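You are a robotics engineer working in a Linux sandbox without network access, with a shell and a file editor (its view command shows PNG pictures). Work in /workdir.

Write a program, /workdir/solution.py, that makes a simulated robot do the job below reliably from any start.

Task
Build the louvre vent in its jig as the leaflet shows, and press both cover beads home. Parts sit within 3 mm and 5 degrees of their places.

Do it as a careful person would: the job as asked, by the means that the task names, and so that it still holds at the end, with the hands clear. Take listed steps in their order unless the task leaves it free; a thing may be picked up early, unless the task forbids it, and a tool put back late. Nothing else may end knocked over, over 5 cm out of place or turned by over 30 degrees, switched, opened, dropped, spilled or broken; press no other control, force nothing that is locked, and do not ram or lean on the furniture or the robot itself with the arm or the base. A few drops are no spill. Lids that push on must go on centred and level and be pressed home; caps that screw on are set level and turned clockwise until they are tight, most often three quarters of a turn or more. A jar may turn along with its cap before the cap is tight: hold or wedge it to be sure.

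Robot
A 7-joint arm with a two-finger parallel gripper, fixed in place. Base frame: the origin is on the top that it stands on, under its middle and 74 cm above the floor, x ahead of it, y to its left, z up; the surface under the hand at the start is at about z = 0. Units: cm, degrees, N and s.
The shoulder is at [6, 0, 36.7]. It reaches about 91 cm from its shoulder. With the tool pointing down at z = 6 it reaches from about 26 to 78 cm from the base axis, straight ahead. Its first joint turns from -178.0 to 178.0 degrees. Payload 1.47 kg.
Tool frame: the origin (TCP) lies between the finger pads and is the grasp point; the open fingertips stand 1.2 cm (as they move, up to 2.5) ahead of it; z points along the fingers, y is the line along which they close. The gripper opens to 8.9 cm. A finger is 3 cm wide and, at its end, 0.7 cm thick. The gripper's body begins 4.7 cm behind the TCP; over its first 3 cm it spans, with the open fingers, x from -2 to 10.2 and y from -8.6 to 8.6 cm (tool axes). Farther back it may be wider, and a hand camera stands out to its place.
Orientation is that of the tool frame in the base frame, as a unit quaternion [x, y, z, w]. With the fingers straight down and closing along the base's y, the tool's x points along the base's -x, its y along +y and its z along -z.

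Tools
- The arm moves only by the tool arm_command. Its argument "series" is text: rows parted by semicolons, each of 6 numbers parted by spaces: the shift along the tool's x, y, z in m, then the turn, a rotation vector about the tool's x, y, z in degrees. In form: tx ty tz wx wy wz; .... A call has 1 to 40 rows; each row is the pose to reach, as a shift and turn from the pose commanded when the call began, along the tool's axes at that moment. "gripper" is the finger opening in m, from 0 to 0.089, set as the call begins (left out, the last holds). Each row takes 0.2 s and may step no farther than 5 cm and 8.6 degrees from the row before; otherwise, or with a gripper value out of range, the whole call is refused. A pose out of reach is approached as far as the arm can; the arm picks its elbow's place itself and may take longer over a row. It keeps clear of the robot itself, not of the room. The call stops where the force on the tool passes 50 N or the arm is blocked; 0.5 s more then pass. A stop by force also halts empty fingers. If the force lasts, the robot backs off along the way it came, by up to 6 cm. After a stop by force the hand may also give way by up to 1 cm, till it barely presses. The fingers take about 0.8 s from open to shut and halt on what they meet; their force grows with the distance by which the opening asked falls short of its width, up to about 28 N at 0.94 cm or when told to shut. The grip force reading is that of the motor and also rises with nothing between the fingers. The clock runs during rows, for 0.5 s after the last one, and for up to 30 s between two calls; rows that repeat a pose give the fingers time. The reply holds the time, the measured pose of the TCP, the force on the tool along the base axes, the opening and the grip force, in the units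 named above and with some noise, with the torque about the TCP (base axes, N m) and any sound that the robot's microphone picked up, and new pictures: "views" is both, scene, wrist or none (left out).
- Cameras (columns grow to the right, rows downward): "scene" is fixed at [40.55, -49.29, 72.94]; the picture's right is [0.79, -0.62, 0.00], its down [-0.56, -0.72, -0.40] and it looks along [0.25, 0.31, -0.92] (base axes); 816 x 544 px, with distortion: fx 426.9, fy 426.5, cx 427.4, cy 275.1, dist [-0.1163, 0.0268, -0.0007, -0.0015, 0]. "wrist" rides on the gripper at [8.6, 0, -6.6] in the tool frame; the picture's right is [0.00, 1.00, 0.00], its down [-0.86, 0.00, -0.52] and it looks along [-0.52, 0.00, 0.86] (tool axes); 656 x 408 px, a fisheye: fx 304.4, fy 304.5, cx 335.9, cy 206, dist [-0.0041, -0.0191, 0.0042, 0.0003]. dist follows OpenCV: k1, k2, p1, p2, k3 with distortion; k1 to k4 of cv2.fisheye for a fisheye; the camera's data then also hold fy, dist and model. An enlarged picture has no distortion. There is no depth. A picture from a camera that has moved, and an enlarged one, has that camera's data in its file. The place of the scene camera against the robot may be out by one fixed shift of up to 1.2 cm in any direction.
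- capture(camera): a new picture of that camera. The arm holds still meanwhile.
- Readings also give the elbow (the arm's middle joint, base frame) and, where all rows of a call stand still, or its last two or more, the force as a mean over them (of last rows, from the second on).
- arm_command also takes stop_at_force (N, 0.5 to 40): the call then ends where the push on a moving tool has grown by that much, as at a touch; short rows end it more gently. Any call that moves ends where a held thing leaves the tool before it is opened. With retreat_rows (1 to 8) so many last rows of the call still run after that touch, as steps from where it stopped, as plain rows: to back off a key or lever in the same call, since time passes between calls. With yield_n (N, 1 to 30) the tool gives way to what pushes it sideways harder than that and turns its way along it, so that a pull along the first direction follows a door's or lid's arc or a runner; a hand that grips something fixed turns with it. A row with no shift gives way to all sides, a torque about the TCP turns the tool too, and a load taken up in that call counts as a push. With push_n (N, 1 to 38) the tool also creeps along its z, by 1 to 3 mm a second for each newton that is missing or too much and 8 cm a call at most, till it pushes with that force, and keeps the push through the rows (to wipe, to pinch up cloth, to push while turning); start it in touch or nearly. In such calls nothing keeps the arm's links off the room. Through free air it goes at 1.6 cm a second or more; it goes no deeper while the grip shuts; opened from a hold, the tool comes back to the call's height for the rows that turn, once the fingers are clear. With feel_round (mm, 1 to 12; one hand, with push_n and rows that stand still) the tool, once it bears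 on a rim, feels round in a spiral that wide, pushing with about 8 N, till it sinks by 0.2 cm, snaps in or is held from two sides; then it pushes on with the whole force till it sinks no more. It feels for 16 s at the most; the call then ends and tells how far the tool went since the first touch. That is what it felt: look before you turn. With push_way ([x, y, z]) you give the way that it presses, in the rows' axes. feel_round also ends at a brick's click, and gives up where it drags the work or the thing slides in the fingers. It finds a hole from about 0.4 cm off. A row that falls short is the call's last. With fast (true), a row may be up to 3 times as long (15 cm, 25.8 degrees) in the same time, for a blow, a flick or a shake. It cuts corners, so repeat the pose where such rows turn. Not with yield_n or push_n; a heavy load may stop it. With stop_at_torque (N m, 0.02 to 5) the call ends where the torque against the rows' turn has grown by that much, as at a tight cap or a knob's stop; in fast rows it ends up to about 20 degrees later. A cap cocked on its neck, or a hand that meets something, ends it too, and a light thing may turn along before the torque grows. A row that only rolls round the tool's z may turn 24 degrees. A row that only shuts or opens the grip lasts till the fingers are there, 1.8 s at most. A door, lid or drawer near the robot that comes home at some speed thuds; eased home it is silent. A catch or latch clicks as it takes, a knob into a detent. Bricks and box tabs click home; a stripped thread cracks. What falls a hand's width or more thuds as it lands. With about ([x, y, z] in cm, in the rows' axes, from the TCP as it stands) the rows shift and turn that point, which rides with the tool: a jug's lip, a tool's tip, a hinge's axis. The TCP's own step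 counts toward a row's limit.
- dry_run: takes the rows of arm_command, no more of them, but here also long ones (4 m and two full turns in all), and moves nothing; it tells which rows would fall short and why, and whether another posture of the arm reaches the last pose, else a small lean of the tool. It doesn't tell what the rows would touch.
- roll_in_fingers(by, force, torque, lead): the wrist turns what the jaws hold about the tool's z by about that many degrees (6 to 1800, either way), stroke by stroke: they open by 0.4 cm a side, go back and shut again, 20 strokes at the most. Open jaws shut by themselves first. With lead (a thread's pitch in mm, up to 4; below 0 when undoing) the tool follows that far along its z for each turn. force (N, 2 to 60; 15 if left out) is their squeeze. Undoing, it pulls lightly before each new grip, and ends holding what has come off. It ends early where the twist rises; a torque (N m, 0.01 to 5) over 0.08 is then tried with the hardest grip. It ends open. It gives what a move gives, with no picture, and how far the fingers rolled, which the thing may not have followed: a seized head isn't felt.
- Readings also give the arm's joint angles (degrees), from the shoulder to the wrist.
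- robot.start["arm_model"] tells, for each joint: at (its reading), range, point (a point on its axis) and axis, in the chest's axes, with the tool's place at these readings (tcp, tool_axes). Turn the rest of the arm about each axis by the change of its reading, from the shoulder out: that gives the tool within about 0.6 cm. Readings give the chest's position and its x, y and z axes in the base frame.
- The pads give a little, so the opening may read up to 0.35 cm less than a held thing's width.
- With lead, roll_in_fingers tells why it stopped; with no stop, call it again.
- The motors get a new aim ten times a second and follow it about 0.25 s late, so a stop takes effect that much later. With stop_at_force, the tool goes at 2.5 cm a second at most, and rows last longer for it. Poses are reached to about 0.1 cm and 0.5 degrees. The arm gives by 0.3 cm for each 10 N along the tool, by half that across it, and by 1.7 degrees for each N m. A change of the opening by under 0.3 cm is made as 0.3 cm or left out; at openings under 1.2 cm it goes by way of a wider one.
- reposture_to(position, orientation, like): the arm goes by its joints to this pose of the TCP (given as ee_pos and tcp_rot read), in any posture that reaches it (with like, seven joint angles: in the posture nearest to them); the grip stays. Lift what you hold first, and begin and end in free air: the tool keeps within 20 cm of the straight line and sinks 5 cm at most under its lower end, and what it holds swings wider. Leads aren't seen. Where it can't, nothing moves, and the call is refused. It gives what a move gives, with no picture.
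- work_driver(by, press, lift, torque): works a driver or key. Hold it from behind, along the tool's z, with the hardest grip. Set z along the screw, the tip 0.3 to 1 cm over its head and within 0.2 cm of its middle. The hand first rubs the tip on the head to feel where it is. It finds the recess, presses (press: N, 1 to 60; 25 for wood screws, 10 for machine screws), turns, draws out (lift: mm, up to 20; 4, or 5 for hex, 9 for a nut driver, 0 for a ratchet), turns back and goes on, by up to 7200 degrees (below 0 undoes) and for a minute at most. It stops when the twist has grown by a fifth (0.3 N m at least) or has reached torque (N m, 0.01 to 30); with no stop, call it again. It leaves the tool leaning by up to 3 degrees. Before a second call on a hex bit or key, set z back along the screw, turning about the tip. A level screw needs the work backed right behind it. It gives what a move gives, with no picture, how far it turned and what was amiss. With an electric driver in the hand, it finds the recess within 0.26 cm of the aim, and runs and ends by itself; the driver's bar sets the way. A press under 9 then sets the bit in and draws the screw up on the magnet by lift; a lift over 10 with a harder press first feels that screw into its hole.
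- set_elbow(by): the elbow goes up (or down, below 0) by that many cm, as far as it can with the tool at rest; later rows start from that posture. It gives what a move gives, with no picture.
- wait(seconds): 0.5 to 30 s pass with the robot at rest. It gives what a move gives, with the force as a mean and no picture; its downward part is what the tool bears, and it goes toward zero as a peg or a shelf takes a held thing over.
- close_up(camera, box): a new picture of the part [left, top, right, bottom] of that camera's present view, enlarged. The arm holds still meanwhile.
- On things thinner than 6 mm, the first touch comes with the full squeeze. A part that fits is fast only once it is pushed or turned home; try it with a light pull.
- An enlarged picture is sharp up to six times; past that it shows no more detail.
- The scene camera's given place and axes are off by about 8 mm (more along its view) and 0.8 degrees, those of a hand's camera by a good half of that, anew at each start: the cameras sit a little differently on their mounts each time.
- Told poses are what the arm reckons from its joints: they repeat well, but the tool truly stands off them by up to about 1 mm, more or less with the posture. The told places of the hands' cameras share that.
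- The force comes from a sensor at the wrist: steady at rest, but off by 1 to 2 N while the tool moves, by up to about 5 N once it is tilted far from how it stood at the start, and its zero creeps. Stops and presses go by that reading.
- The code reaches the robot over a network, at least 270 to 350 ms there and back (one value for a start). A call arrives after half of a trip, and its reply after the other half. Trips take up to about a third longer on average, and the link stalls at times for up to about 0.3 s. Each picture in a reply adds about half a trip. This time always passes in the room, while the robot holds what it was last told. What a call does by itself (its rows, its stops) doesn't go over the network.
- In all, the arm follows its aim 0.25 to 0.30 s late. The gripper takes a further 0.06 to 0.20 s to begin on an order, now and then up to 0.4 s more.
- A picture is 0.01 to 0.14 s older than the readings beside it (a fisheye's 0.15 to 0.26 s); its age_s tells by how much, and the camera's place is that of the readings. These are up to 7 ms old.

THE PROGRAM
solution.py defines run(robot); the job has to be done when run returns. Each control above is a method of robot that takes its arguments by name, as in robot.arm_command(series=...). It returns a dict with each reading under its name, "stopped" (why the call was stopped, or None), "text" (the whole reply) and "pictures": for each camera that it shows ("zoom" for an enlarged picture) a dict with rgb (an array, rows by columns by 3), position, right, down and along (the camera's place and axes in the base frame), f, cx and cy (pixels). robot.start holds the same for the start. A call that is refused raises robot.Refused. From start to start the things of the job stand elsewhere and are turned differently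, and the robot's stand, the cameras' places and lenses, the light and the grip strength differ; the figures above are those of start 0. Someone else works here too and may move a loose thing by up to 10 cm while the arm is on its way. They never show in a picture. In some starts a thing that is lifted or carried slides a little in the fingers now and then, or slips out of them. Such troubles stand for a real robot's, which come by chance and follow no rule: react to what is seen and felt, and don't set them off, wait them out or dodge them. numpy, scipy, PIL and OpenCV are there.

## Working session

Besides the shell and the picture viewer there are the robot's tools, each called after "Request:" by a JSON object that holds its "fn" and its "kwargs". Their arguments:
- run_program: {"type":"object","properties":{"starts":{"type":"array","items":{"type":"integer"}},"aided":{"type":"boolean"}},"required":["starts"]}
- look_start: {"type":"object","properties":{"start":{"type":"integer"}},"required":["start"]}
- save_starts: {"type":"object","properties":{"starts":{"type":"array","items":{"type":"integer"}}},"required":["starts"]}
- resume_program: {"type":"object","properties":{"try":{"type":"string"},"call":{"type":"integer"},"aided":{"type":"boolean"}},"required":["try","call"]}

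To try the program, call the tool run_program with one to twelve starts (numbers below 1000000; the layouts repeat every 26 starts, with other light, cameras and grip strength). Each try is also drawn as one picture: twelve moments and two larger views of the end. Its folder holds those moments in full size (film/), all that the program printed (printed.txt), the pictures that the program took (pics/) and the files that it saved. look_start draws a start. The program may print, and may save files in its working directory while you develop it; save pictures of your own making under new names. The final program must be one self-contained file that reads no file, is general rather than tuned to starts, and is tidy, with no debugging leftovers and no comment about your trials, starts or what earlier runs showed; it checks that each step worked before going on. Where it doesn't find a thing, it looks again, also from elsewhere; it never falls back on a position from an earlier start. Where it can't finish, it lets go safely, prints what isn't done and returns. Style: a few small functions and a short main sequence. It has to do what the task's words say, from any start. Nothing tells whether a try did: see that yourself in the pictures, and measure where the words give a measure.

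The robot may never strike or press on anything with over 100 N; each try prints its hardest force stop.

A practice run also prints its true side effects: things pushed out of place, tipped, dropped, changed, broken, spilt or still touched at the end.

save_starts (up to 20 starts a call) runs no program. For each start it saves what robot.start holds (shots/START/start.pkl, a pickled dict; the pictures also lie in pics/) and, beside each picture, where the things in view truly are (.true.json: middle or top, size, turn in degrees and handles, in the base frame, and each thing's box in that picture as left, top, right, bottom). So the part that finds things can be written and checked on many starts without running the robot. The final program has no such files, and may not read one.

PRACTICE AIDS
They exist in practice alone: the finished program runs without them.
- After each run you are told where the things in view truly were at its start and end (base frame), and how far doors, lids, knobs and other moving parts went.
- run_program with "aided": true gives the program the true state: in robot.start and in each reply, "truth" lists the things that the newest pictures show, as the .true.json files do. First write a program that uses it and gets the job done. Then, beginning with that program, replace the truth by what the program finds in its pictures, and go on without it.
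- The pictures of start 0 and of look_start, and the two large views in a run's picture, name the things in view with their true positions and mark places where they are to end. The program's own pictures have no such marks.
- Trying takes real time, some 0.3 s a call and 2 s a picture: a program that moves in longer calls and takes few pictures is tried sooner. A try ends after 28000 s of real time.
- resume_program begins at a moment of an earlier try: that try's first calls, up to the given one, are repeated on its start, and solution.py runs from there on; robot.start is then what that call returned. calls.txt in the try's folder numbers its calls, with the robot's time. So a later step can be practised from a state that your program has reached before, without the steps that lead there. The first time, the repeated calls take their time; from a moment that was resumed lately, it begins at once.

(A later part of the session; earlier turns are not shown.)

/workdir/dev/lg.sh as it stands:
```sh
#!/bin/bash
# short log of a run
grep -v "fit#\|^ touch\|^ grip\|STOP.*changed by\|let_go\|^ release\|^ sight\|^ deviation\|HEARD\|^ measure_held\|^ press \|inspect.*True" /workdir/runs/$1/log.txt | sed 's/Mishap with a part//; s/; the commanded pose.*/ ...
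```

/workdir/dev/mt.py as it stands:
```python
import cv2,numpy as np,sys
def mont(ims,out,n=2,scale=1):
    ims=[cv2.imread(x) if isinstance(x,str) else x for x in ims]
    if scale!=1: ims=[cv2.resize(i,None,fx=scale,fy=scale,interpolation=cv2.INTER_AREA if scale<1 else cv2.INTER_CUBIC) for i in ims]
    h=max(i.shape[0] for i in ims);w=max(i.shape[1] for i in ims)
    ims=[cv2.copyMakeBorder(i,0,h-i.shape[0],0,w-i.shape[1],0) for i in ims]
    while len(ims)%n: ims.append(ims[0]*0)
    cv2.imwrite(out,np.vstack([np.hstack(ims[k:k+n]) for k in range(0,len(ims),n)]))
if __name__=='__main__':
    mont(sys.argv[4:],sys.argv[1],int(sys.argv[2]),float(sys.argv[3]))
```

```bash
cd /workdir && ls runs | grep 022; dev/lg.sh 022_start24 | head -90; cat dev/v1.py; cat dev/env.py
```

```text
022_start10
022_start12
022_start24
022_start5
== side call 49 t=109.3
 recognised#13 side v[14, 15] 1.96 d=[-0.02 0.03 0.1 0.53 0.16 -0.11]
 locate c56 side [30.6 12.42 2.07] jig [-24.9 -4.4 2.1] yaw 90.3 roll 0 pitch 0.0
 pick c63 grasp [ 0.64 -0. -0.11 0. -15. 0. ] to [-0.06 7.16 4.77] roll 0
== side call 79 t=166.0
 recognised#34 side v[19, 20] 1.96 d=[ 0.07 -0.04 0.13 0.45 0.79 179.93]
 locate c88 side [28.4 6. 2.06] jig [-18.5 -6.6 2.1] yaw 79.3 roll 0 pitch 0.1
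 pick c95 grasp [ 4.23 -0. 0.02 0. -30. -0. ] to [-0.06 -7.16 4.77] roll 0
DROPPED side 0.0 [-18.52 -6.61 13.53]
PRINT (side): dropped on purpose.
 recognised#49 side v[22, 23] 1.91 d=[0.32 0.78 0.08 0.42 0.08 0.85]
 locate c107 side [28.81 6.73 2.08] jig [-19.2 -6.2 2.1] yaw 80.3 roll 0 pitch -0.1
 pick c114 grasp [ 6.64 -0. -0.11 0. -15. 0. ] to [-0.06 -7.16 4.77] roll 0
== end call 130 t=266.7
 recognised#62 end v[27, 28] 1.98 d=[-0.02 0.08 0.02 -0.34 -0.01 0.19]
 locate c138 end [ 23.39 -42.42 2.04] jig [ 29.9 -11.6 2. ] yaw 144.8 roll 0 pitch -0.1
 pick c145 grasp [ 1. -0. -0.07 0. 0. 0. ] to [11.16 -0. 4.8 ] roll 0
DROPPED end 0.71 [15.53 -1.57 13.6 ]
PRINT (end): dropped on purpose.
 recognised#69 end v[30, 31] 1.97 d=[ -1.65 -0.68 -3.07 29.57 -110.31 -110.68]
 locate c157 end [ 31.66 -29.85 0.93] jig [17.3 -3.3 0.9] yaw -89.0 roll 90 pitch -0.1
 drag c163 
 recognised#75 end v[32, 33] 1.98 d=[-0.15 0. -0.16 -0.12 0.12 0.03]
 locate c171 end [ 18.81 -30.01 0.92] jig [ 17.5 -16.2 0.9] yaw -88.8 roll 90 pitch -0.1
 pick c179 grasp [ 1.61 2. 2. 89.44 -11.77 -11.77] to [ 38.69 -38. 6.7 ] roll 0
 put_down c191 
 pick c203 grasp [ 2.23 -0. 0.01 0. -30. -0. ] to [11.16 -0. 4.8 ] roll 0
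 REFUSED 205 reposture_to it found no way there; nothing moved {'position': array([ 13.92, -43.9 , 20.01]), 'like': array([-74.07,
== end call 222 t=454.2
 recognised#91 end v[40, 41] 1.98 d=[ 0.06 0.05 0.04 -0.4 0.31 -0.09]
 locate c232 end [ 9.71 -43.75 2. ] jig [ 31.2 -25.3 2. ] yaw -158.7 roll 0 pitch -0.2
 pick c239 grasp [ 1.64 -0. -0.11 0. -15. 0. ] to [-11.24 0. 4.8 ] roll 0
== slat call 257 t=519.7
 pick c267 grasp [ 1. -0. -1.35 0. -0. -0. ] to [10.86 0. 6.72] roll 40
DROPPED slat 0.09 [20.93 4.17 12.99]
PRINT (slat): dropped on purpose.
 recognised#105 slat v[47, 48] 1.88 d=[-0.1 0.43 1.62 -0.16 0.12 -1.57]
 locate c278 slat [ 39.04 -33.01 3.62] jig [20.5 4.1 3.6] yaw 88.1 roll 0 pitch -0.1
 pick c285 grasp [ 1. -0. -1.35 0. -0. -0. ] to [10.86 0. 6.72] roll 40
== slat call 301 t=615.1
 pick c310 grasp [ 1. -0. -1.35 0. -0. -0. ] to [5.96 0. 4.58] roll 40
== slat call 326 t=665.9
 pick c335 grasp [ 1. -0. -0.9 0. -0. -0. ] to [2.86 0. 4.58] roll 40
DROPPED slat 0.22 [23.23 3.21 12.18]
PRINT (slat): dropped on purpose.
 recognised#132 slat v[56, 57] 1.76 d=[ 0.11 0.18 -2.09 -89.36 -4.13 4.18]
 locate c347 slat [ 38.47 -37.56 1.89] jig [25. 3.5 1.9] yaw 95.4 roll -89 pitch -0.0
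 drag c353 
 recognised#138 slat v[58, 59] 1.70 d=[ 0.28 0.12 -0.5 -0.81 5.12 -13.49]
 locate c363 slat [ 31.69 -34.03 1.78] jig [21.5 -3.3 1.8] yaw 90.2 roll -90 pitch 13.3
 pick c370 grasp [ 3.61 2.43 2. 89.44 -11.77 -11.77] to [28.8 2.8 7.1] roll 29
 REFUSED 372 reposture_to it found no way there; nothing moved {'position': array([ 23.13, -42.18, 11.47]), 'like': array([ 11.19,
 REFUSED 373 reposture_to it found no way there; nothing moved {'position': array([ 35.77, -38.89, 19.71]), 'like': array([ 43.05,
 put_down c382 
PRINT (slat): it is not where it was.
 recognised#154 slat v[63, 64] 0.93 d=[ -4.88 5.5 -4.79 -72.59 -8.56 -91.46]
 inspect c401 False v63
 circle c410 
 recognised#160 slat v[68, 69] 1.24 d=[ -4.22 4.43 -5.81 141.51 -99.17 45.38]
 inspect c418 False v68
 circle c429 
 recognised#166 slat v[73, 74] 1.24 d=[ 5.75 -2.03 -2.5 130.95 -72.67 47.13]
 inspect c435 False v73
 recognised#172 slat v[84, 85] 1.15 d=[ 0.53 -0.23 -4.34 179.11 -0.1 -0. ]
 inspect c473 False v84
PRINT (slat): it is not to be found.
 recognised#174 slat v[86, 87] -1.43 d=[ 0.43 -0.24 -4.13 -180. 0.22 0.01]
 inspect c480 False v86
 circle c489 
 recognised#180 slat v[91, 92] 1.13 d=[ 5.26 2.45 2.92 -87.13 -64.16 -106.4 ]
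 inspect c495 False v91
 circle c505 
 recognised#186 slat v[96, 97] 1.06 d=[ -3.33 1.76 3.49 -35.63 -62.43 -37.32]
 inspect c512 False v96
 recognised#192 slat v[107, 108] 1.20 d=[ 0.57 0.35 0.11 0.97 0.03 -0.24]
 inspect c551 False v107
PRINT (slat): it is not to be found.
 recognised#198 slat v[109, 110] 1.39 d=[ -9.35 0.86 -5.18 -73.98 -74.78 -11.11]
 inspect c559 False v109
 circle c568 
 recognised#204 slat v[114, 115] 1.25 d=[ -8.4 1.17 3.39 -94.58 22.46 95.91]
 inspect c574 False v114
 circle c585 
 recognised#210 slat v[119, 120] 1.15 d=[ 0.59 0.31 0.14 1.4 -0.23 -0.31]
 inspect c592 False v119
 recognised#216 slat v[130, 131] 1.13 d=[ -3.49 2.17 3.86 -36.95 -56.34 -36.46]
 inspect c631 False v130
PRINT (slat): it is not to be found.
 recognised#222 slat v[132, 133] 1.33 d=[ -9.76 0.97 -5.51 -76.87 -68.69 -14.27]
 inspect c639 False v132
from env import *
L=log(sys.argv[1]);ns=list(map(int,sys.argv[2:]))
ims=[]
for n in ns:
    im=over(L,n,1,1);s=640/im.shape[1];ims.append(cv2.resize(im,None,fx=s,fy=s,interpolation=cv2.INTER_AREA))
h=max(i.shape[0] for i in ims);ims=[np.pad(i,((0,h-i.shape[0]),(0,640-i.shape[1]),(0,0))) for i in ims]
if len(ims)%2: ims.append(0*ims[0])
cv2.imwrite('/workdir/pics/m.png',np.vstack([np.hstack(ims[k:k+2]) for k in range(0,len(ims),2)]))
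import sys,zlib,pickle,glob,json,time
for _f in sorted(glob.glob('/workdir/src/*.py')): exec(compile(open(_f).read(),_f,'exec'))
sys.path.insert(0,'/workdir/dev')
from mt import mont
np.set_printoptions(precision=2,suppress=True,linewidth=170)
def bgr(view): return np.clip(np.exp(view.image)-12,0,255).astype(np.uint8)[:,:,::-1].copy()
def draw(view,items,boxes=(),scale=1):
    im=cv2.resize(bgr(view),None,fx=scale,fy=scale,interpolation=cv2.INTER_CUBIC)
    for shape,pose in items:
        other=[b for s,p in items if p is not pose for b in moved(p,s.boxes)]
        pts,n,_=view.edges(shape,pose,list(boxes)+other)
        if not len(pts): continue
        px=view.project(apply(pose,pts));gap,cl=view.nearest_edges(px,n,1.5)
        for p,g,c in zip(px,gap,cl):
            q=(p+.5)*scale-.5
            cv2.circle(im,(int(q[0]*16),int(q[1]*16)),10,(0,255,0) if c>.15 and abs(g)<1.5 else (0,0,255),-1,cv2.LINE_AA,4)
    return im
def truth(start):
    T=[]
    for f in glob.glob(f'/workdir/shots/{start%26}/pics/*.true.json'):
        for t in json.load(open(f))['things']:
            if not any(u['centre']==t['centre'] for u in T): T.append(t)
    return T
def unplain(o,err):
    if isinstance(o,dict) and o.get('isview'):
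        v=View.__new__(View);v.__dict__.update(o);v.image=v.image.astype(np.float32)
        if err is not None: v.error=err
        return v
    if isinstance(o,dict): return {k:unplain(v,err) for k,v in o.items()}
    if isinstance(o,(list,tuple)): return [unplain(v,err) for v in o]
    return o
def load(run,share=True):
    return unplain(pickle.load(open(f'/workdir/runs/{run}/log.pkl','rb')),np.eye(4) if share else None)
from functools import cached_property
class LazyView(View):
    @cached_property
    def image(s): return np.log(cv2.imdecode(s.png,cv2.IMREAD_UNCHANGED).astype(np.float32)+12)
def log(run):
    f=glob.glob(f'/workdir/runs/{run}*/log.pkl')[0];L=pickle.load(open(f,'rb'));V=[]
    for d in L['views']:
        v=LazyView.__new__(LazyView);v.__dict__.update({k:x for k,x in d.items() if k!='image'});v.png=d['image'];V.append(v)
    L['views']=V
    for f in L['fits']:
        if f['shape']=='group':
            s=Shape('group',None,JIG.size,[],f['sboxes']);s.samples=f['samples'] if not isinstance(f['samples'],bytes) else np.frombuffer(zlib.decompress(f['samples']),np.float32).reshape(-1,4,3)
        else: s={'side':SIDES.get(f['hand'],PLAIN_SIDE),'end':END,'bead':BEAD,'slat':SLAT,'jig':JIG,'leaflet':LEAFLET}[f['shape']]
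        f['S']=s;f['V']=[V[k] for k in f['views']]
    return L
def over(L,n,scale=1,last=None):
    v=L['views'][n];fs=[f for f in L['fits'] if n in f['views']]
    if last: fs=fs[-last:]
    im=cv2.resize(bgr(v),None,fx=scale,fy=scale,interpolation=cv2.INTER_CUBIC)
    for f in fs:
        pts,nn,_=v.edges(f['S'],f['pose'],f['boxes'])
        if not len(pts): continue
        px=v.project(apply(f['pose'],pts));gap,cl=v.nearest_edges(px,nn,1.5)
        for p,g,c in zip(px,gap,cl):
            q=(p+.5)*scale-.5
            cv2.circle(im,(int(q[0]*16),int(q[1]*16)),12,(0,255,0) if c>.15 and abs(g)<1.5 else (0,0,255),-1,cv2.LINE_AA,4)
    cv2.putText(im,str(n),(5,20),0,.7,(0,255,255),2)
    return im
```

```bash
cd /workdir && dev/lg.sh 022_start10 | head -90
```

```text
== side call 52 t=110.1
 recognised#13 side v[14, 15] 1.93 d=[ 0.05 0.02 -0.03 -0.15 -0.65 -179.96]
 locate c62 side [19.7 23.44 2.06] jig [-26. -10.3 2.1] yaw 87.7 roll 0 pitch 0.1
 pick c69 grasp [ 3.64 -0. -0.11 0. -15. 0. ] to [-0.06 7.16 4.77] roll 0
== side call 86 t=177.0
 recognised#34 side v[19, 20] 1.90 d=[ 0.09 -0.01 -0.02 -0.07 0.82 179.91]
 locate c96 side [25.72 17.86 2.08] jig [-20.4 -4.3 2.1] yaw 86.0 roll 0 pitch 0.0
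 pick c104 grasp [ -2.36 -0. -0.11 0. -15. 0. ] to [-0.06 -7.16 4.77] roll 0
DROPPED side 0.0 [-20.09 -1.35 13.59]
PRINT (side): dropped on purpose.
 recognised#49 side v[22, 23] 1.97 d=[ 0.29 -0.81 0.06 -0.21 -0.17 -7.29]
 locate c117 side [28.87 16.73 2.06] jig [-19.2 -1.1 2.1] yaw 78.8 roll 0 pitch 0.2
 pick c125 grasp [ -2.36 -0. -0.11 0. -15. 0. ] to [-0.06 -7.16 4.77] roll 0
 REFUSED 128 reposture_to it found no way there; nothing moved {'position': array([ 42.41, -22.79, 49.79]), 'like': array([ 2.36, 
 REFUSED 129 reposture_to it found no way there; nothing moved {'position': array([ 41.3 , -15.08, 26.96]), 'like': array([-10.89,
== end call 145 t=307.0
 recognised#62 end v[27, 28] 1.96 d=[-0.05 0.03 -0.02 -0.56 -0.06 -0.16]
 locate c155 end [ 15.58 -39.49 2.08] jig [ 37. -14.4 2.1] yaw 110.8 roll 0 pitch -0.0
 STOP 162 arm_command stopped in row 7: the held thing left the tool
PRINT (end): the hand was stopped (stopped in row 7: the held thing left the tool
 recognised#69 end v[30, 31] 1.96 d=[ 0.34 -3.45 -2.98 -8.15 -123.39 123.4 ]
 locate c170 end [ 14.5 -38.29 1.02] jig [ 35.8 -15.5 1. ] yaw 103.2 roll -90 pitch -0.0
 pick c177 grasp [ 1. 1.69 2. 90. 0. 0. ] to [ 49.48 -23.99 6.7 ] roll 29
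 put_down c188 
 pick c201 grasp [ -2.27 -0. 0.01 0. -30. -0. ] to [11.16 -0. 4.8 ] roll 0
DROPPED end 0.74 [25.65 8.44 17.78]
PRINT (end): dropped on purpose.
 recognised#79 end v[35, 36] 1.61 d=[ 0.31 -3. 1.66 -2.82 -50.3 158.66]
 locate c214 end [ 39.26 -29.92 4.03] jig [27.4 9.3 4. ] yaw -93.3 roll -35 pitch 2.2
 pick c222 grasp [ 4.73 -0.15 -0.68 -3.91 -29.99 1.05] to [ 25.68 -13.73 4. ] roll 0
 put_down c233 
 recognised#88 end v[39, 40] 1.92 d=[ 0.03 0. -0.44 -0.19 0.28 -0.17]
 locate c242 end [ 16.27 -28.18 2.05] jig [ 25.7 -13.7 2.1] yaw -160.2 roll 0 pitch 0.0
 pick c249 grasp [ 1.64 -0. -0.11 0. -15. 0. ] to [11.16 -0. 4.8 ] roll 0
== end call 274 t=561.6
 recognised#104 end v[47, 48] 1.98 d=[ 0.05 0.04 0.01 -0.32 0.11 -0.03]
 locate c284 end [ 19.76 -18.85 2.05] jig [ 16.3 -10.2 2.1] yaw -101.8 roll 0 pitch -0.1
 pick c291 grasp [ 0.23 -0. -0.69 0. -30. -0. ] to [-11.24 -0. 4.8 ] roll 0
== slat call 309 t=624.9
 pick c320 grasp [ 1. -0. -1.35 0. -0. -0. ] to [10.86 -0. 6.72] roll 40
DROPPED slat 0.18 [20.13 2.69 12.63]
PRINT (slat): dropped on purpose.
 recognised#118 slat v[54, 55] 1.89 d=[ 1.4 2.08 -1.53 -72.19 1.36 14.28]
 locate c333 slat [ 31.21 -21.89 1.85] jig [19.4 1.2 1.9] yaw -113.9 roll -72 pitch -8.8
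 pick c341 grasp [ 1.61 -2.43 2. -89.44 -11.77 11.77] to [21.8 7. 7.1] roll 0
 put_down c352 
PRINT (slat): it is not where it was.
 recognised#134 slat v[59, 60] 0.90 d=[ 2.94 3.5 3.06 -7.11 -54.67 45.68]
 inspect c371 False v59
 circle c382 
 recognised#140 slat v[64, 65] 0.78 d=[ 0.31 -2.57 2.96 53.17 16.76 -22.93]
 inspect c389 False v64
 circle c399 
 recognised#146 slat v[69, 70] 1.06 d=[11.36 5.92 -5.97 49.71 12.16 77.17]
 inspect c407 False v69
 recognised#152 slat v[80, 81] 1.16 d=[11.29 7.39 -3.72 58.47 9.17 85.16]
 inspect c445 False v80
PRINT (slat): it is not to be found.
 recognised#158 slat v[82, 83] 0.95 d=[ -0.45 0.58 -10.43 114.11 6.54 63.86]
 inspect c453 False v82
 circle c464 
 recognised#164 slat v[87, 88] 1.04 d=[ 7. -3.23 1.33 -85.62 27.92 -71.27]
 inspect c471 False v87
 circle c481 
 recognised#170 slat v[92, 93] 1.24 d=[ 7.57 -7.48 -6.11 -10.15 90.07 -9.02]
 inspect c489 False v92
 recognised#176 slat v[103, 104] 0.84 d=[ 7.49 -5.09 -8.69 -11.16 88.63 23.3 ]
 inspect c528 False v103
PRINT (slat): it is not to be found.
 recognised#182 slat v[105, 106] 0.82 d=[ 3.26 -2.63 1.73 -75.02 -8.38 -66.21]
 inspect c536 False v105
 circle c547 
 recognised#188 slat v[110, 111] 1.02 d=[ 7.17 -0.44 -6.94 37.39 57.03 -10.18]
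 inspect c553 False v110
 circle c564 
 recognised#194 slat v[115, 116] 0.90 d=[ 4.88 -8.12 3.06 -84.67 -25.19 -91.12]
 inspect c571 False v115
 recognised#200 slat v[126, 127] 0.74 d=[ 4.26 -4.11 -2.95 -71.93 35.8 -46.29]
 inspect c609 False v126
PRINT (slat): it is not to be found.
 recognised#206 slat v[128, 129] 1.63 d=[ -4.5 0.48 -1.2 -26.47 71.02 63.85]
 inspect c617 False v128
 circle c628 
 recognised#212 slat v[133, 134] 1.02 d=[ 0.94 4.55 -1.44 10.68 33.34 93.78]
 inspect c634 False v133
 circle c645 
 recognised#218 slat v[138, 139] 1.16 d=[ 12.13 -5.52 -3.51 -49.47 66.54 15.04]
 inspect c653 False v138
 recognised#224 slat v[149, 150] 1.10 d=[ 12.26 -4.91 -5.27 -42.68 61.72 18.56]
 inspect c691 False v149
```

```bash
cd /workdir && grep -n -A22 "pick c370" runs/022_start24/log.txt | cut -c1-170; grep -n -A18 "pick c341" runs/022_start10/log.txt | cut -c1-170; cd dev; python3 v1.py 022_start24 61 62 63 64; cp ../pics/m.png ../pics/m1.png; python3 v1.py 022_start10 57 58 59 60
```

```text
318: pick c370 t768.6 grasp [  3.61   2.43   2.    89.44 -11.77 -11.77] to [28.8  2.8  7.1] roll 29
319-   REFUSED 372 reposture_to it found no way there; nothing moved {'position': array([ 23.13, -42.18,  11.47]), 'like': array([ 11.19,  57.23, -48.93, 131.54, 113.61, 
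320-   REFUSED 373 reposture_to it found no way there; nothing moved {'position': array([ 35.77, -38.89,  19.71]), 'like': array([ 43.05,  89.09, -68.62, 123.48, 169.48, 
321-  fit#140 slat v[61] 0.88 d=[-0.02  0.   -0.01 -0.02  0.15  0.16]
322-  refit#fit#141 slat v[61] 0.87 d=[-0.09  0.04  0.   -0.03  0.17  0.36]
323- measure_held c377 t788.7 slid [-0.02  0.   -0.01 -0.02  0.15  0.16]
324- touch c378 t793.4 left 0.04 [-0.02  0.03 -0.03  0.07  0.27  0.01] F[-0.5  1.3 -0.8]
325-   STOP 379 arm_command stopped in row 18: the force on the tool changed by as much as was asked; the commanded pose now lies on the row's line, as far along as the t
326- touch c379 t797.9 left 0.55 [-0.54  0.05  0.12  0.14 -0.03  0.06] F[-0.3  1.1 -0.2]
327- grip c381 t800.8 4.70 -> 4.68
328- release c382 t802.6 
329- put_down c382 t802.6 
330- touch c384 t806.6 left 0.05 [-0.03  0.02  0.03  0.07  0.04  0.01] F[-0.5  1.2 -0.5]
331- let_go c384 t806.6 
332- grip c385 t811.5 3.53 -> 3.49
333-  fit#142 slat v[62] 0.23 d=[-0.19  0.54  0.02  0.08  0.01  0.08]
334-  fit#143 slat v[62] 0.25 d=[ 1.    0.92  0.13  0.13 -0.03 -0.06]
335-  fit#144 slat v[62] 0.23 d=[ 0.97  1.06  0.07  0.15 -0.1   0.03]
336-  fit#145 slat v[62] 0.23 d=[ 0.92  1.08  0.06  0.16 -0.09  0.01]
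337-  fit#146 slat v[62] 0.25 d=[-0.32  0.88  0.04  0.34  0.03  0.04]
338-  fit#147 slat v[62] 0.30 d=[-0.27  0.59  0.01  0.23  0.03  0.2 ]
339-  fit#148 slat v[62] 0.33 d=[-0.08  0.02  0.02  0.15 -0.03 -0.07]
340-PRINT Mishap with a part (slat): it is not where it was.
270: pick c341 t695.3 grasp [  1.61  -2.43   2.   -89.44 -11.77  11.77] to [21.8  7.   7.1] roll 0
271-  fit#120 slat v[57] 0.84 d=[-0.    0.03  0.    0.01 -0.1  -0.1 ]
272-  refit#fit#121 slat v[57] 0.85 d=[ 0.07  0.1   0.02  0.   -0.11 -0.45]
273- measure_held c347 t705.3 slid [-0.    0.03  0.    0.01 -0.1  -0.1 ]
274- touch c348 t710.3 left 0.04 [-0.02  0.03 -0.02  0.09 -0.02  0.03] F[-1.   0.   0.7]
275-   STOP 349 arm_command stopped in row 17: the force on the tool changed by as much as was asked; the commanded pose now lies on the row's line, as far along as the t
276- touch c349 t714.6 left 0.58 [-0.56 -0.    0.16  0.03 -0.31 -0.02] F[-1.   0.1  1.9]
277- grip c351 t717.8 4.70 -> 4.68
278- release c352 t719.6 
279- put_down c352 t719.6 
280- touch c354 t724.4 left 0.05 [-0.01  0.04  0.03 -0.02 -0.13  0.04] F[-1.2  0.4  1. ]
281- let_go c354 t724.4 
282- grip c355 t731.5 2.00 -> 2.0
283-  fit#122 slat v[58] 0.21 d=[ 0.12 -0.05 -0.02 -0.01  0.01  0.02]
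284-  fit#123 slat v[58] 0.49 d=[-0.    0.19  0.06  0.07  0.12 -0.47]
285-  fit#124 slat v[58] 0.30 d=[ 0.65  0.68 -0.05  0.05 -0.07 -0.16]
286-  fit#125 slat v[58] 0.24 d=[ 0.85 -0.12 -0.05 -0.   -0.09 -0.18]
287-  fit#126 slat v[58] 0.10 d=[ 0.71 -0.18 -0.04 -0.03 -0.08  0.02]
288-  fit#127 slat v[58] 0.15 d=[ 0.82  0.11 -0.05 -0.05 -0.11 -0.05]
```

View /workdir/pics/m1.png

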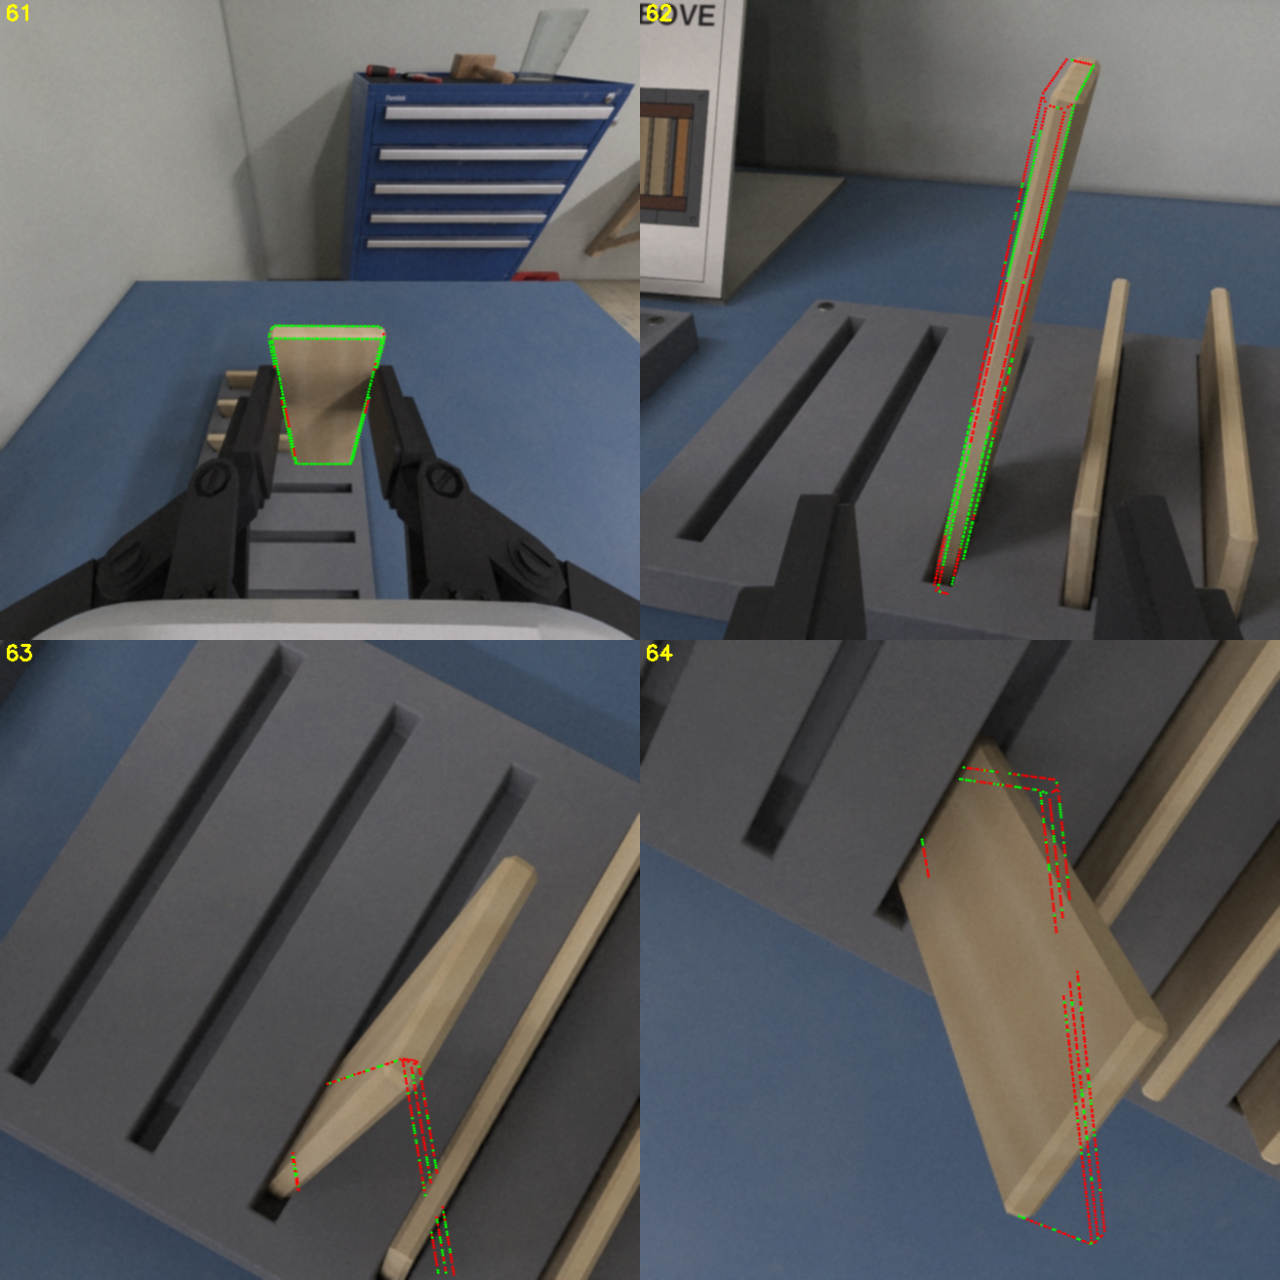

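```bash
cd /workdir/dev && cat cases.py c1.py | head -120; cat ../runs/022_start24/printed.txt | tail -5; ls ../runs/022_start24 | head -20
```

```text
from env import *
class Blob:
    def __init__(s,b,tint): s.pose=np.eye(4);s.shape=type('S',(),dict(boxes=[b],tint=tint));s.boxes=lambda:[b]
def split(boxes):
    fx,parts=[],[]
    for m,h in boxes:
        t='slat' if np.allclose(h,[6.5,.22,1.92]) else 'bead' if np.allclose(h,[12.6,1.03,.45]) else 'wood' if abs(h[2]-2)<1e-6 and abs(h[1]-4)>.01 else None
        (parts.append(Blob((m,h),t)) if t else fx.append((m,h)))
    return fx,parts
def cases(run):
    L=log(run);V=L['views'];L['bench']=bench_tint(V[:9]);G={}
    for k,f in enumerate(L['fits']):
        if len(f['views'])==2 and f['views'][1]==f['views'][0]+1 and f['shape'] in PLAIN and norm(f['V'][0].told-f['V'][1].told)>1: G.setdefault(tuple(f['views']),[]).append(f)
    for vs,fs in G.items():
        yield L,vs,fs
def show(items,cols=4,w=320,out='/workdir/pics/m.png'):
    ims=[]
    for v,shape,pose,boxes,label in items:
        s=w/v.size[0];im=cv2.resize(bgr(v),(w,int(v.size[1]*s)),interpolation=cv2.INTER_AREA)
        if pose is not None:
            pts,nn,_=v.edges(shape,pose,boxes)
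            if len(pts):
                px=v.project(apply(pose,pts));gap,cl=v.nearest_edges(px,nn,1.5)
                for p,g,c in zip(px,gap,cl):
                    q=(p+.5)*s-.5;im[int(round(q[1]))%len(im),int(round(q[0]))%w]=(0,255,0) if c>.15 and abs(g)<1.5 else (0,0,255)
        cv2.putText(im,label,(3,14),0,.5,(0,255,255),1);ims.append(im)
    h=max(len(i) for i in ims);ims=[np.pad(i,((0,h-len(i)),(0,0),(0,0))) for i in ims]
    while len(ims)%cols: ims.append(0*ims[0])
    cv2.imwrite(out,np.vstack([np.hstack(ims[k:k+cols]) for k in range(0,len(ims),cols)]))
from cases import *
rng=np.random.default_rng(0);seen=[]
for run in sys.argv[2:]:
    n=0;ch=None
    for L,vs,fs in cases(run):
        f=max(fs,key=lambda f:f['share'])
        if sys.argv[1]!='all' and f['shape']!=sys.argv[1]: continue
        if ch is None: ch=Chart(L['views'][:9],L['bench'],(30,8),85)
        t0=time.time();S=PLAIN[f['shape']];fx,parts=split(f['boxes']);part=Part(S,fs[1]['guess'])
        if sum(norm(part.middle()-m)<.7 for r,m in seen if r==run)>1: continue
        seen.append((run,part.middle()))
        s=Scene.__new__(Scene);s.bench,s.fixtures,s.parts,s.chart=L['bench'],fx,parts,ch
        B=s.backdrops(f['V'],part,part.middle(),20);P=match_outline(B,S,rng)
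        sh,p,su=recognise(f['V'],B,part,P,f['boxes']);c=lambda p:apply(p,S.corners).mean(0)
        print(run[4:],vs[0],f['shape'],f"old {f['share']:.2f} | n{len(P)} sure {su:.2f} roll {roll_of(p):.0f} pitch {np.degrees(p[2,0]):.0f}",apply(inv(L['jig']),c(p)).round(1),f'aim {norm(c(p)-part.middle()):.1f} d_old {norm(c(p)-c(f["pose"])):.2f} pen {clearance(skin(moved(p,sh.boxes),1),f["boxes"]):.2f} {time.time()-t0:.0f}s',flush=True)
        for v in f['V']: v.__dict__.pop('image',0)
        n+=1
        if n>=22: break
Mishap with a part (slat): it is not to be found.
Mishap with a part (slat): it is not to be found.
Mishap with a part (slat): it is not to be found.
Mishap with a part (slat): it is not to be found.
The vent is not finished: a part (slat) could not be put in its place. Not built in: bead, bead, slat, slat, slat, slat.
calls.txt
film
film.png
log.pkl
log.txt
pics
printed.txt
solution.py
```

View /workdir/pics/m.png

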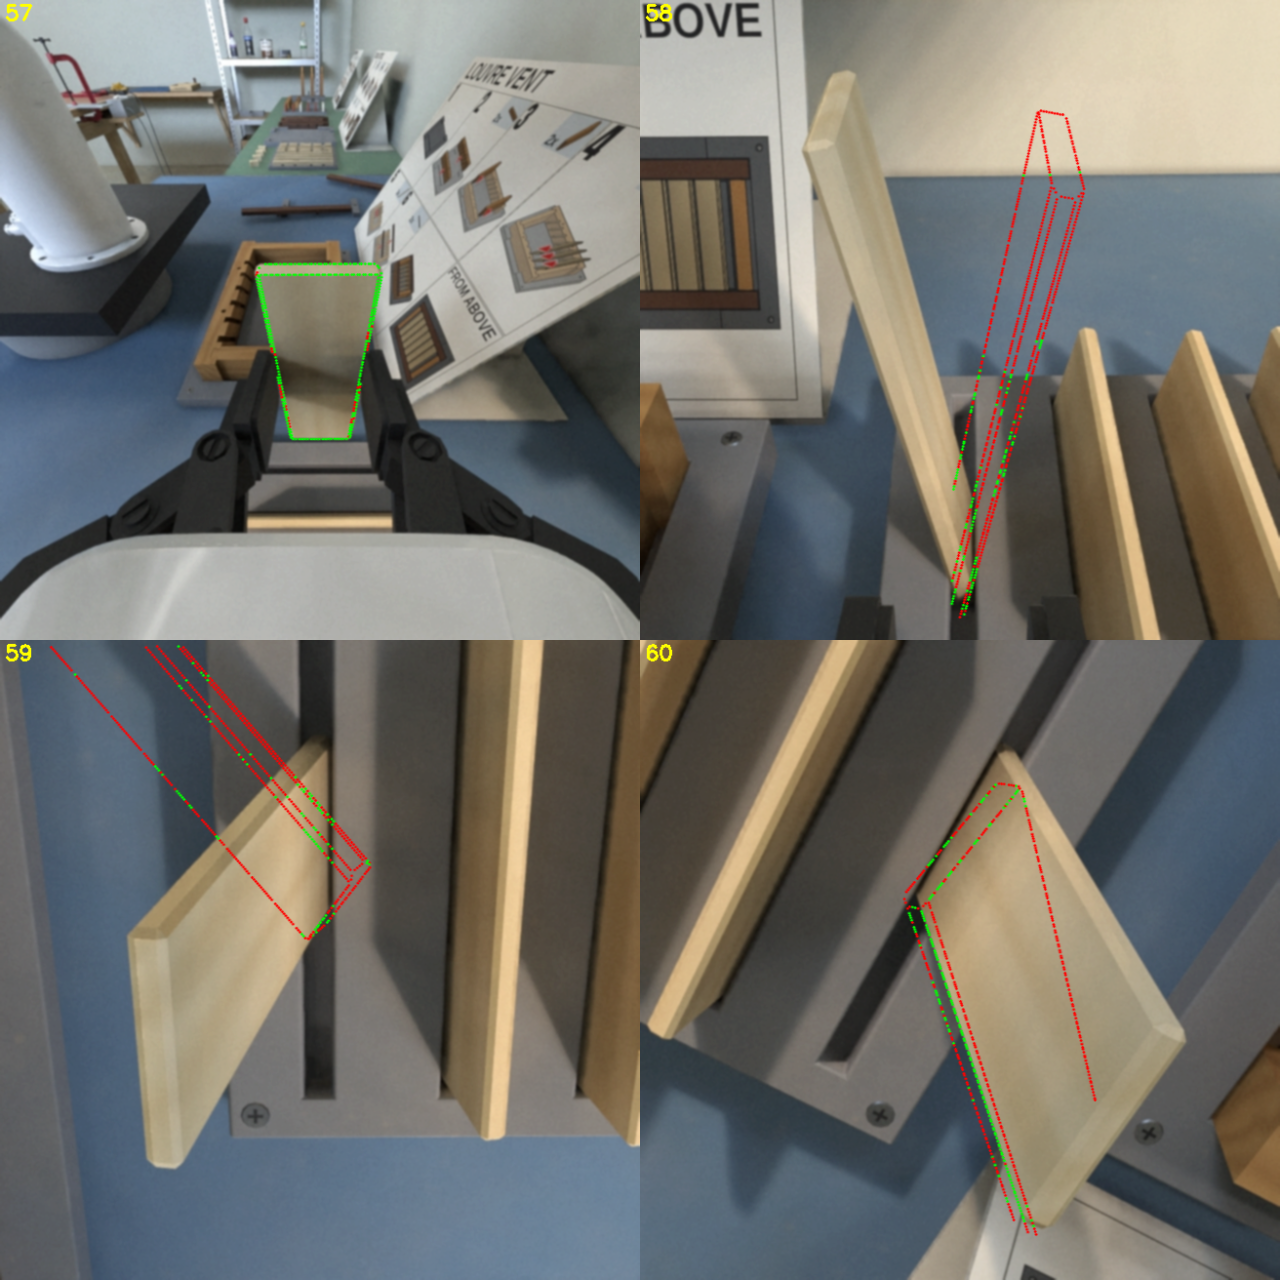

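```bash
cd /workdir && dev/lg.sh 022_start12 | head -48 | cut -c1-125; cd dev; cat mock.py p2.py
```

```text
== side call 48 t=103.3
 recognised#13 side v[14, 15] 1.96 d=[ 0. -0.04 -0. 0.08 -0.29 -0.02]
 locate c55 side [22.13 16.79 1.98] jig [-23.7 -7.5 2. ] yaw 84.9 roll -1 pitch 0.2
 pick c62 grasp [ 6.64 -0. -0.11 0. -15. 0. ] to [-0.06 7.16 4.77] roll 0
== side call 78 t=165.8
 recognised#34 side v[19, 20] 1.93 d=[-0.04 -0.02 0.03 0.01 -0.09 -0.06]
 locate c87 side [26.19 11.79 2.02] jig [-17.3 -8.1 2. ] yaw 95.5 roll 0 pitch 0.1
 pick c95 grasp [ 6.64 -0. -0.11 0. -15. 0. ] to [-0.06 -7.16 4.77] roll 0
DROPPED side 0.0 [-17.31 -8.16 13.47]
PRINT (side): dropped on purpose.
 recognised#49 side v[22, 23] 1.92 d=[ 0.23 0.26 0. 0.1 -0.06 2.01]
 locate c108 side [26.12 12.13 2. ] jig [-17.6 -8. 2. ] yaw 97.7 roll 0 pitch 0.1
 pick c116 grasp [ 3.64 -0. -0.11 0. -15. 0. ] to [-0.06 -7.16 4.77] roll 0
 STOP 119 reposture_to the held thing left the tool
PRINT (side): the arm was stopped on its way (the held thing left the tool
 STOP 121 reposture_to the held thing left the tool
PRINT (side): the arm was stopped on its way (the held thing left the tool
 recognised#64 side v[25, 26] 1.92 d=[-0.06 -1.51 1.42 -0.12 -1.37 4.11]
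 locate c128 side [41.4 2.24 3.42] jig [ 0.2 -4.2 3.4] yaw 4.2 roll 0 pitch 1.4
 pick c135 grasp [-0.64 -0. -0.11 0. 15. -0. ] to [-0.06 -7.16 4.77] roll 0
== end call 151 t=312.5
 recognised#77 end v[30, 31] 1.98 d=[0.03 0.06 0.03 0.15 0.08 0.13]
 locate c160 end [ 63.26 -26. 1.99] jig [35.6 -8.7 2. ] yaw -154.6 roll 0 pitch -0.0
 pick c167 grasp [ 1. -0. -0.07 0. 0. 0. ] to [11.16 0. 4.8 ] roll 0
DROPPED end 0.74 [17.02 -0.42 13.69]
PRINT (end): dropped on purpose.
 recognised#84 end v[33, 34] 1.93 d=[ 1.88 -2.28 -1.24 60.19 7.65 13.25]
 locate c180 end [57.5 -6.74 1.77] jig [17.9 0.8 1.8] yaw 90.0 roll 61 pitch 0.1
PRINT (end): there is no way to take it from where it lies.
 recognised#90 end v[35, 36] 1.98 d=[-0. 0.03 0.02 -0.24 0.13 -2.17]
 locate c188 end [ 48.48 -13.7 1.98] jig [ 16.5 -10.5 2. ] yaw -138.9 roll 0 pitch -0.1
 pick c195 grasp [ 1.64 -0. -0.11 0. -15. 0. ] to [11.16 0. 4.8 ] roll 0
== end call 212 t=436.9
 recognised#103 end v[41, 42] 1.98 d=[ 0.03 0.01 -0.01 0. -0.05 0.13]
 locate c220 end [57.51 -6.71 1.77] jig [17.9 0.9 1.8] yaw 90.0 roll 61 pitch 0.2
PRINT (end): there is no way to take it from where it lies.
 recognised#109 end v[43, 44] 1.97 d=[ 0. -0.02 -0. 0.04 0.02 -0.02]
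 locate c227 end [57.52 -6.71 1.76] jig [17.9 0.9 1.8] yaw 90.0 roll 61 pitch 0.2
PRINT (end): there is no way to take it from where it lies.
 recognised#115 end v[45, 46] 1.98 d=[ 0.01 -0.03 -0.01 -0.01 0.01 -0.04]
 locate c234 end [57.54 -6.71 1.72] jig [17.9 0.9 1.7] yaw 90.0 roll 61 pitch 0.1
PRINT (end): there is no way to take it from where it lies.
 recognised#121 end v[47, 48] 1.98 d=[-0.02 0. 0.01 -0.01 -0.02 0.04]
 locate c241 end [57.53 -6.72 1.73] jig [18. 0.9 1.7] yaw 90.0 roll 61 pitch 0.2
PRINT (end): there is no way to take it from where it lies.
 recognised#127 end v[49, 50] 1.97 d=[ 0.01 0.01 0.03 -0.02 0.01 -0. ]
 locate c248 end [57.55 -6.73 1.75] jig [18. 0.9 1.8] yaw 90.0 roll 61 pitch 0.2
PRINT (end): there is no way to take it from where it lies.
from env import *
class Mock:
    class Refused(Exception): pass
    def __init__(s,n):
        s.start=pickle.load(open(f'/workdir/shots/{n}/start.pkl','rb'));s.k=Kinematics(s.start)
        s.q=np.array(s.start['joint angles']);s.T=s.k.forward(s.q[None])[0][0];s.w=8.9;s.n=0
    def reply(s):
        s.n+=1
        return {'ee_pos':s.T[:3,3].tolist(),'tcp_rot':Rotation.from_matrix(s.T[:3,:3]).as_quat().tolist(),'joint angles':s.q.tolist(),'gripper_width':s.w,'ft_force':[0,0,0],'stopped':None,'text':''}
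    def wait(s,seconds): return s.reply()
    def reposture_to(s,position,orientation,like):
        s.T=shift(*position);s.T[:3,:3]=Rotation.from_quat(orientation).as_matrix();s.q=np.array(like);return s.reply()
    def arm_command(s,series,gripper=None,**k):
        if gripper is not None: s.w=gripper*100
        T0=s.T
        for row in series.split(';'):
            s.T=T0@offset(np.array(row.split(),float)*[100,100,100,1,1,1])
            q,c=s.k.solve(s.T[None],s.q[None],15)
            if not np.isfinite(c[0]): print('   MOCK: row unreachable',s.T[:3,3])
            s.q=q[0]
        return s.reply()
    def close_up(s,camera,box):
        p=dict(s.start['pictures']['wrist']);T0=shift(*s.start['ee_pos']);T0[:3,:3]=Rotation.from_quat(s.start['tcp_rot']).as_matrix()
        C=s.T@inv(T0)@camera_pose(p);p.update(position=C[:3,3],right=C[:3,0],down=C[:3,1],along=C[:3,2],rgb=p['rgb'][:8,:8])
        return {'pictures':{'zoom':p}}
def scene(n):
    r=Mock(n);arm=Arm(r);sc=Scene(r,arm);T=truth(n)
    sl=[t for t in T if 'slat' in t['name']];R=turn(z=sl[0]['yaw'])
    c=min(sl,key=lambda t:np.dot(t['centre'],R[:3,0]))['centre'];sc.jig=J=shift(c[0],c[1],0)@R@shift(-21.8,-5,0)
    lf=[t for t in T if 'leaf' in t['name']]
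    L=shift(*lf[0]['centre'][:2])@turn(z=lf[0]['yaw']) if lf else J@shift(-3,23)
    sc.card=moved(L,LEAFLET.boxes,.3);sc.note_jig(J);sc.parts=[]
    hand=-1
    for name in ('side','end','bead'):
        for t in T:
            if name in t['name']:
                P=shift(*t['centre'][:2],t['foot_top_z'][1])@turn(z=t['yaw']+(90 if name=='end' else 0))
                sc.parts.append(Part({'side':SIDES[hand],'end':END,'bead':BEAD}[name],P))
                if name=='side': hand=-hand
    sc.parts+=[Part(SLAT,J@s@shift(z=4),"parked") for s in SLOTS]
    return r,arm,sc
# full kinematic mock: python3 p2.py [flank|flat|over] layouts...
from mock import *
import env,builtins
G=Fitter.pick.__globals__
mode=sys.argv[1];OUT=[]
G['fit']=lambda views,shape,guess,*a,**k:(guess,1.0)
G['refit']=lambda views,shape,guess,*a,**k:(guess,0.0)
Scene.look=lambda s,points=None:None
Scene.confirm=lambda s,p:None
def locate(sc,part):
    middle, across = part.corners().mean(0), turn(z=heading(part.pose))[:3, 1]
    points = middle + (part.corners() - middle) * 1.1
    for lean in (-.5,.5): sc.view(points,17,[part],bearing=unit(UP+lean*across))
Scene.locate=locate
Fitter.deviation=lambda s,part,place:difference(place.pose,part.pose)[2]
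_pick=Fitter.pick
def pick(s,plan):
    s.arm.robot.width=plan.hold.width;H=plan.hold;T=plan.part.pose@H.reach;E=plan.entry[-1]@H.grasp
    d=f"{plan.part.name[:2]}:{H.penalty:.1f}"
    if H.penalty>1.5: d+=f"(t{np.degrees(np.arccos(-T[2,2])):.0f}>{np.degrees(np.arccos(-E[2,2])):.0f})"
    OUT.append(d+('x' if len(plan.exit)>3 else ''));_pick(s,plan);s.arm.robot.width=0
Fitter.pick=pick
_cmd=Mock.arm_command
def cmd(s,series,gripper=None,**k):
    if gripper is not None: gripper=max(gripper,getattr(s,'width',0)/100)
    if k.get('push_n',0)>20: r=s.reply();r['text']='heard: snap';s.T=shift(z=-1.14)@s.T;return r
    return _cmd(s,series,gripper,**k)
Mock.arm_command=cmd
_touch=Arm.touch
Arm.touch=lambda s,goals,force=6,spacing=.3:(_touch(s,goals,force,1.5),0.2)[1]
_push_on=Fitter.push_on
def push_on(s,place,*a): _push_on(s,place,*a);s.plan.part.pose=place.pose
Fitter.push_on=push_on
_pd=Fitter.put_down
def put_down(s):
    _pd(s);part=s.plan.part;e=part.pose=s.plan.entry[-1];OUT.append(f'PARK{difference(s.scene.jig,e)[:2].round()}')
    if abs(e[2,0])<.5:
        k=upper_face(part) if abs(e[2,2])<.5 else 0;F,w,d=face(part.shape,k);m=part.corners().mean(0)
        part.pose=shift(m[0],m[1],part.corners()[:,2].min()+d)@turn(z=heading(e))@inv(F)
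Fitter.put_down=put_down
_drag=Fitter.drag
def drag(s,part):
    t=time.time();m=part.middle();_drag(s,part);OUT.append(f'DRAG{m[:2].round()}>{part.middle()[:2].round()}t{np.degrees(np.arccos(-s.arm.aim[2,2])):.0f}[{time.time()-t:.0f}s]')
Fitter.drag=drag
_route=Arm.route
def route(s,p,b):
    t=time.time();r=_route(s,p,b)
    if len(r)>2: OUT.append(f'~{len(r)-2}'+(f'[{time.time()-t:.0f}s]' if time.time()-t>2 else ''))
    return r
Arm.route=route
G['print']=lambda *a:OUT.append('!'+a[0][18:])
def lay(part,k,at=None):
    F,w,d=face(part.shape,k);m=part.corners().mean(0) if at is None else at
    part.pose=shift(m[0],m[1],d+(0 if at is None else at[2]))@turn(z=heading(part.pose))@inv(F);part.state='loose'
for n in map(int,sys.argv[2:]):
    r,arm,sc=scene(n);sc.chart=type('C',(),{'at':lambda s,l,p:np.ones(len(p)),'blue':0,'top':0})();t0=time.time();OUT.clear()
    for b,t in zip(sc.named('bead'),[t for t in truth(n) if 'bead' in t['name']]):
        if t['tilt']>20:
            c=shift(*t['centre'][:2])@turn(z=t['yaw'])@turn(x=t['tilt'])@shift(z=.5);b.pose=shift(z=0-b.corners(c)[:,2].min())@c
    if mode=='slat':
        for k,p in enumerate(sc.named('slat')):
            if k in(0,5): lay(p,1,apply(sc.jig,[[20,5,1.7],[0,0,4.8]][k//5]))
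        sc.named('slat')[5].pose=sc.jig@shift(24,-9,0)@turn(z=70)@shift(z=.6)@inv(face(SLAT,1)[0])
    elif mode=='stand':
        p=sc.named('side')[0];p.pose=shift(4,25.3,2.2)@inv(face(p.shape,1)[0]) if n%2 else shift(16,0,2.2)@turn(z=90)@inv(face(p.shape,1)[0])
        if clearance(skin(p.boxes(),1)+.2*UP,sc.boxes(p))<0: p.pose=shift(0,-16,2.2)@inv(face(p.shape,1)[0])
        p=sc.named('end')[0];p.pose=shift(13.3,3.5,1.8)@turn(z=-69)@inv(face(END,1)[0]) if n%2 else shift(8,-12,1.8)@turn(z=35)@inv(face(END,1)[0])
    elif mode!='-':
        lay(sc.named('side')[0],2 if mode=='over' else 1 if n%2 else -1);lay(sc.named('end')[0],1)
        lay(sc.named('slat')[0],1,apply(sc.jig,[20,5,1.7]))
    if mode in('stand','flank','over'): G['SEATS']=SEATS[:1];sc.parts=[p for p in sc.parts]
    try: build(sc,Fitter(arm,sc))
    except Trouble as t: OUT.append('FAIL '+str(t))
    builtins.print(n,' '.join(OUT)[:500],f'{time.time()-t0:.0f}s',flush=True)
```

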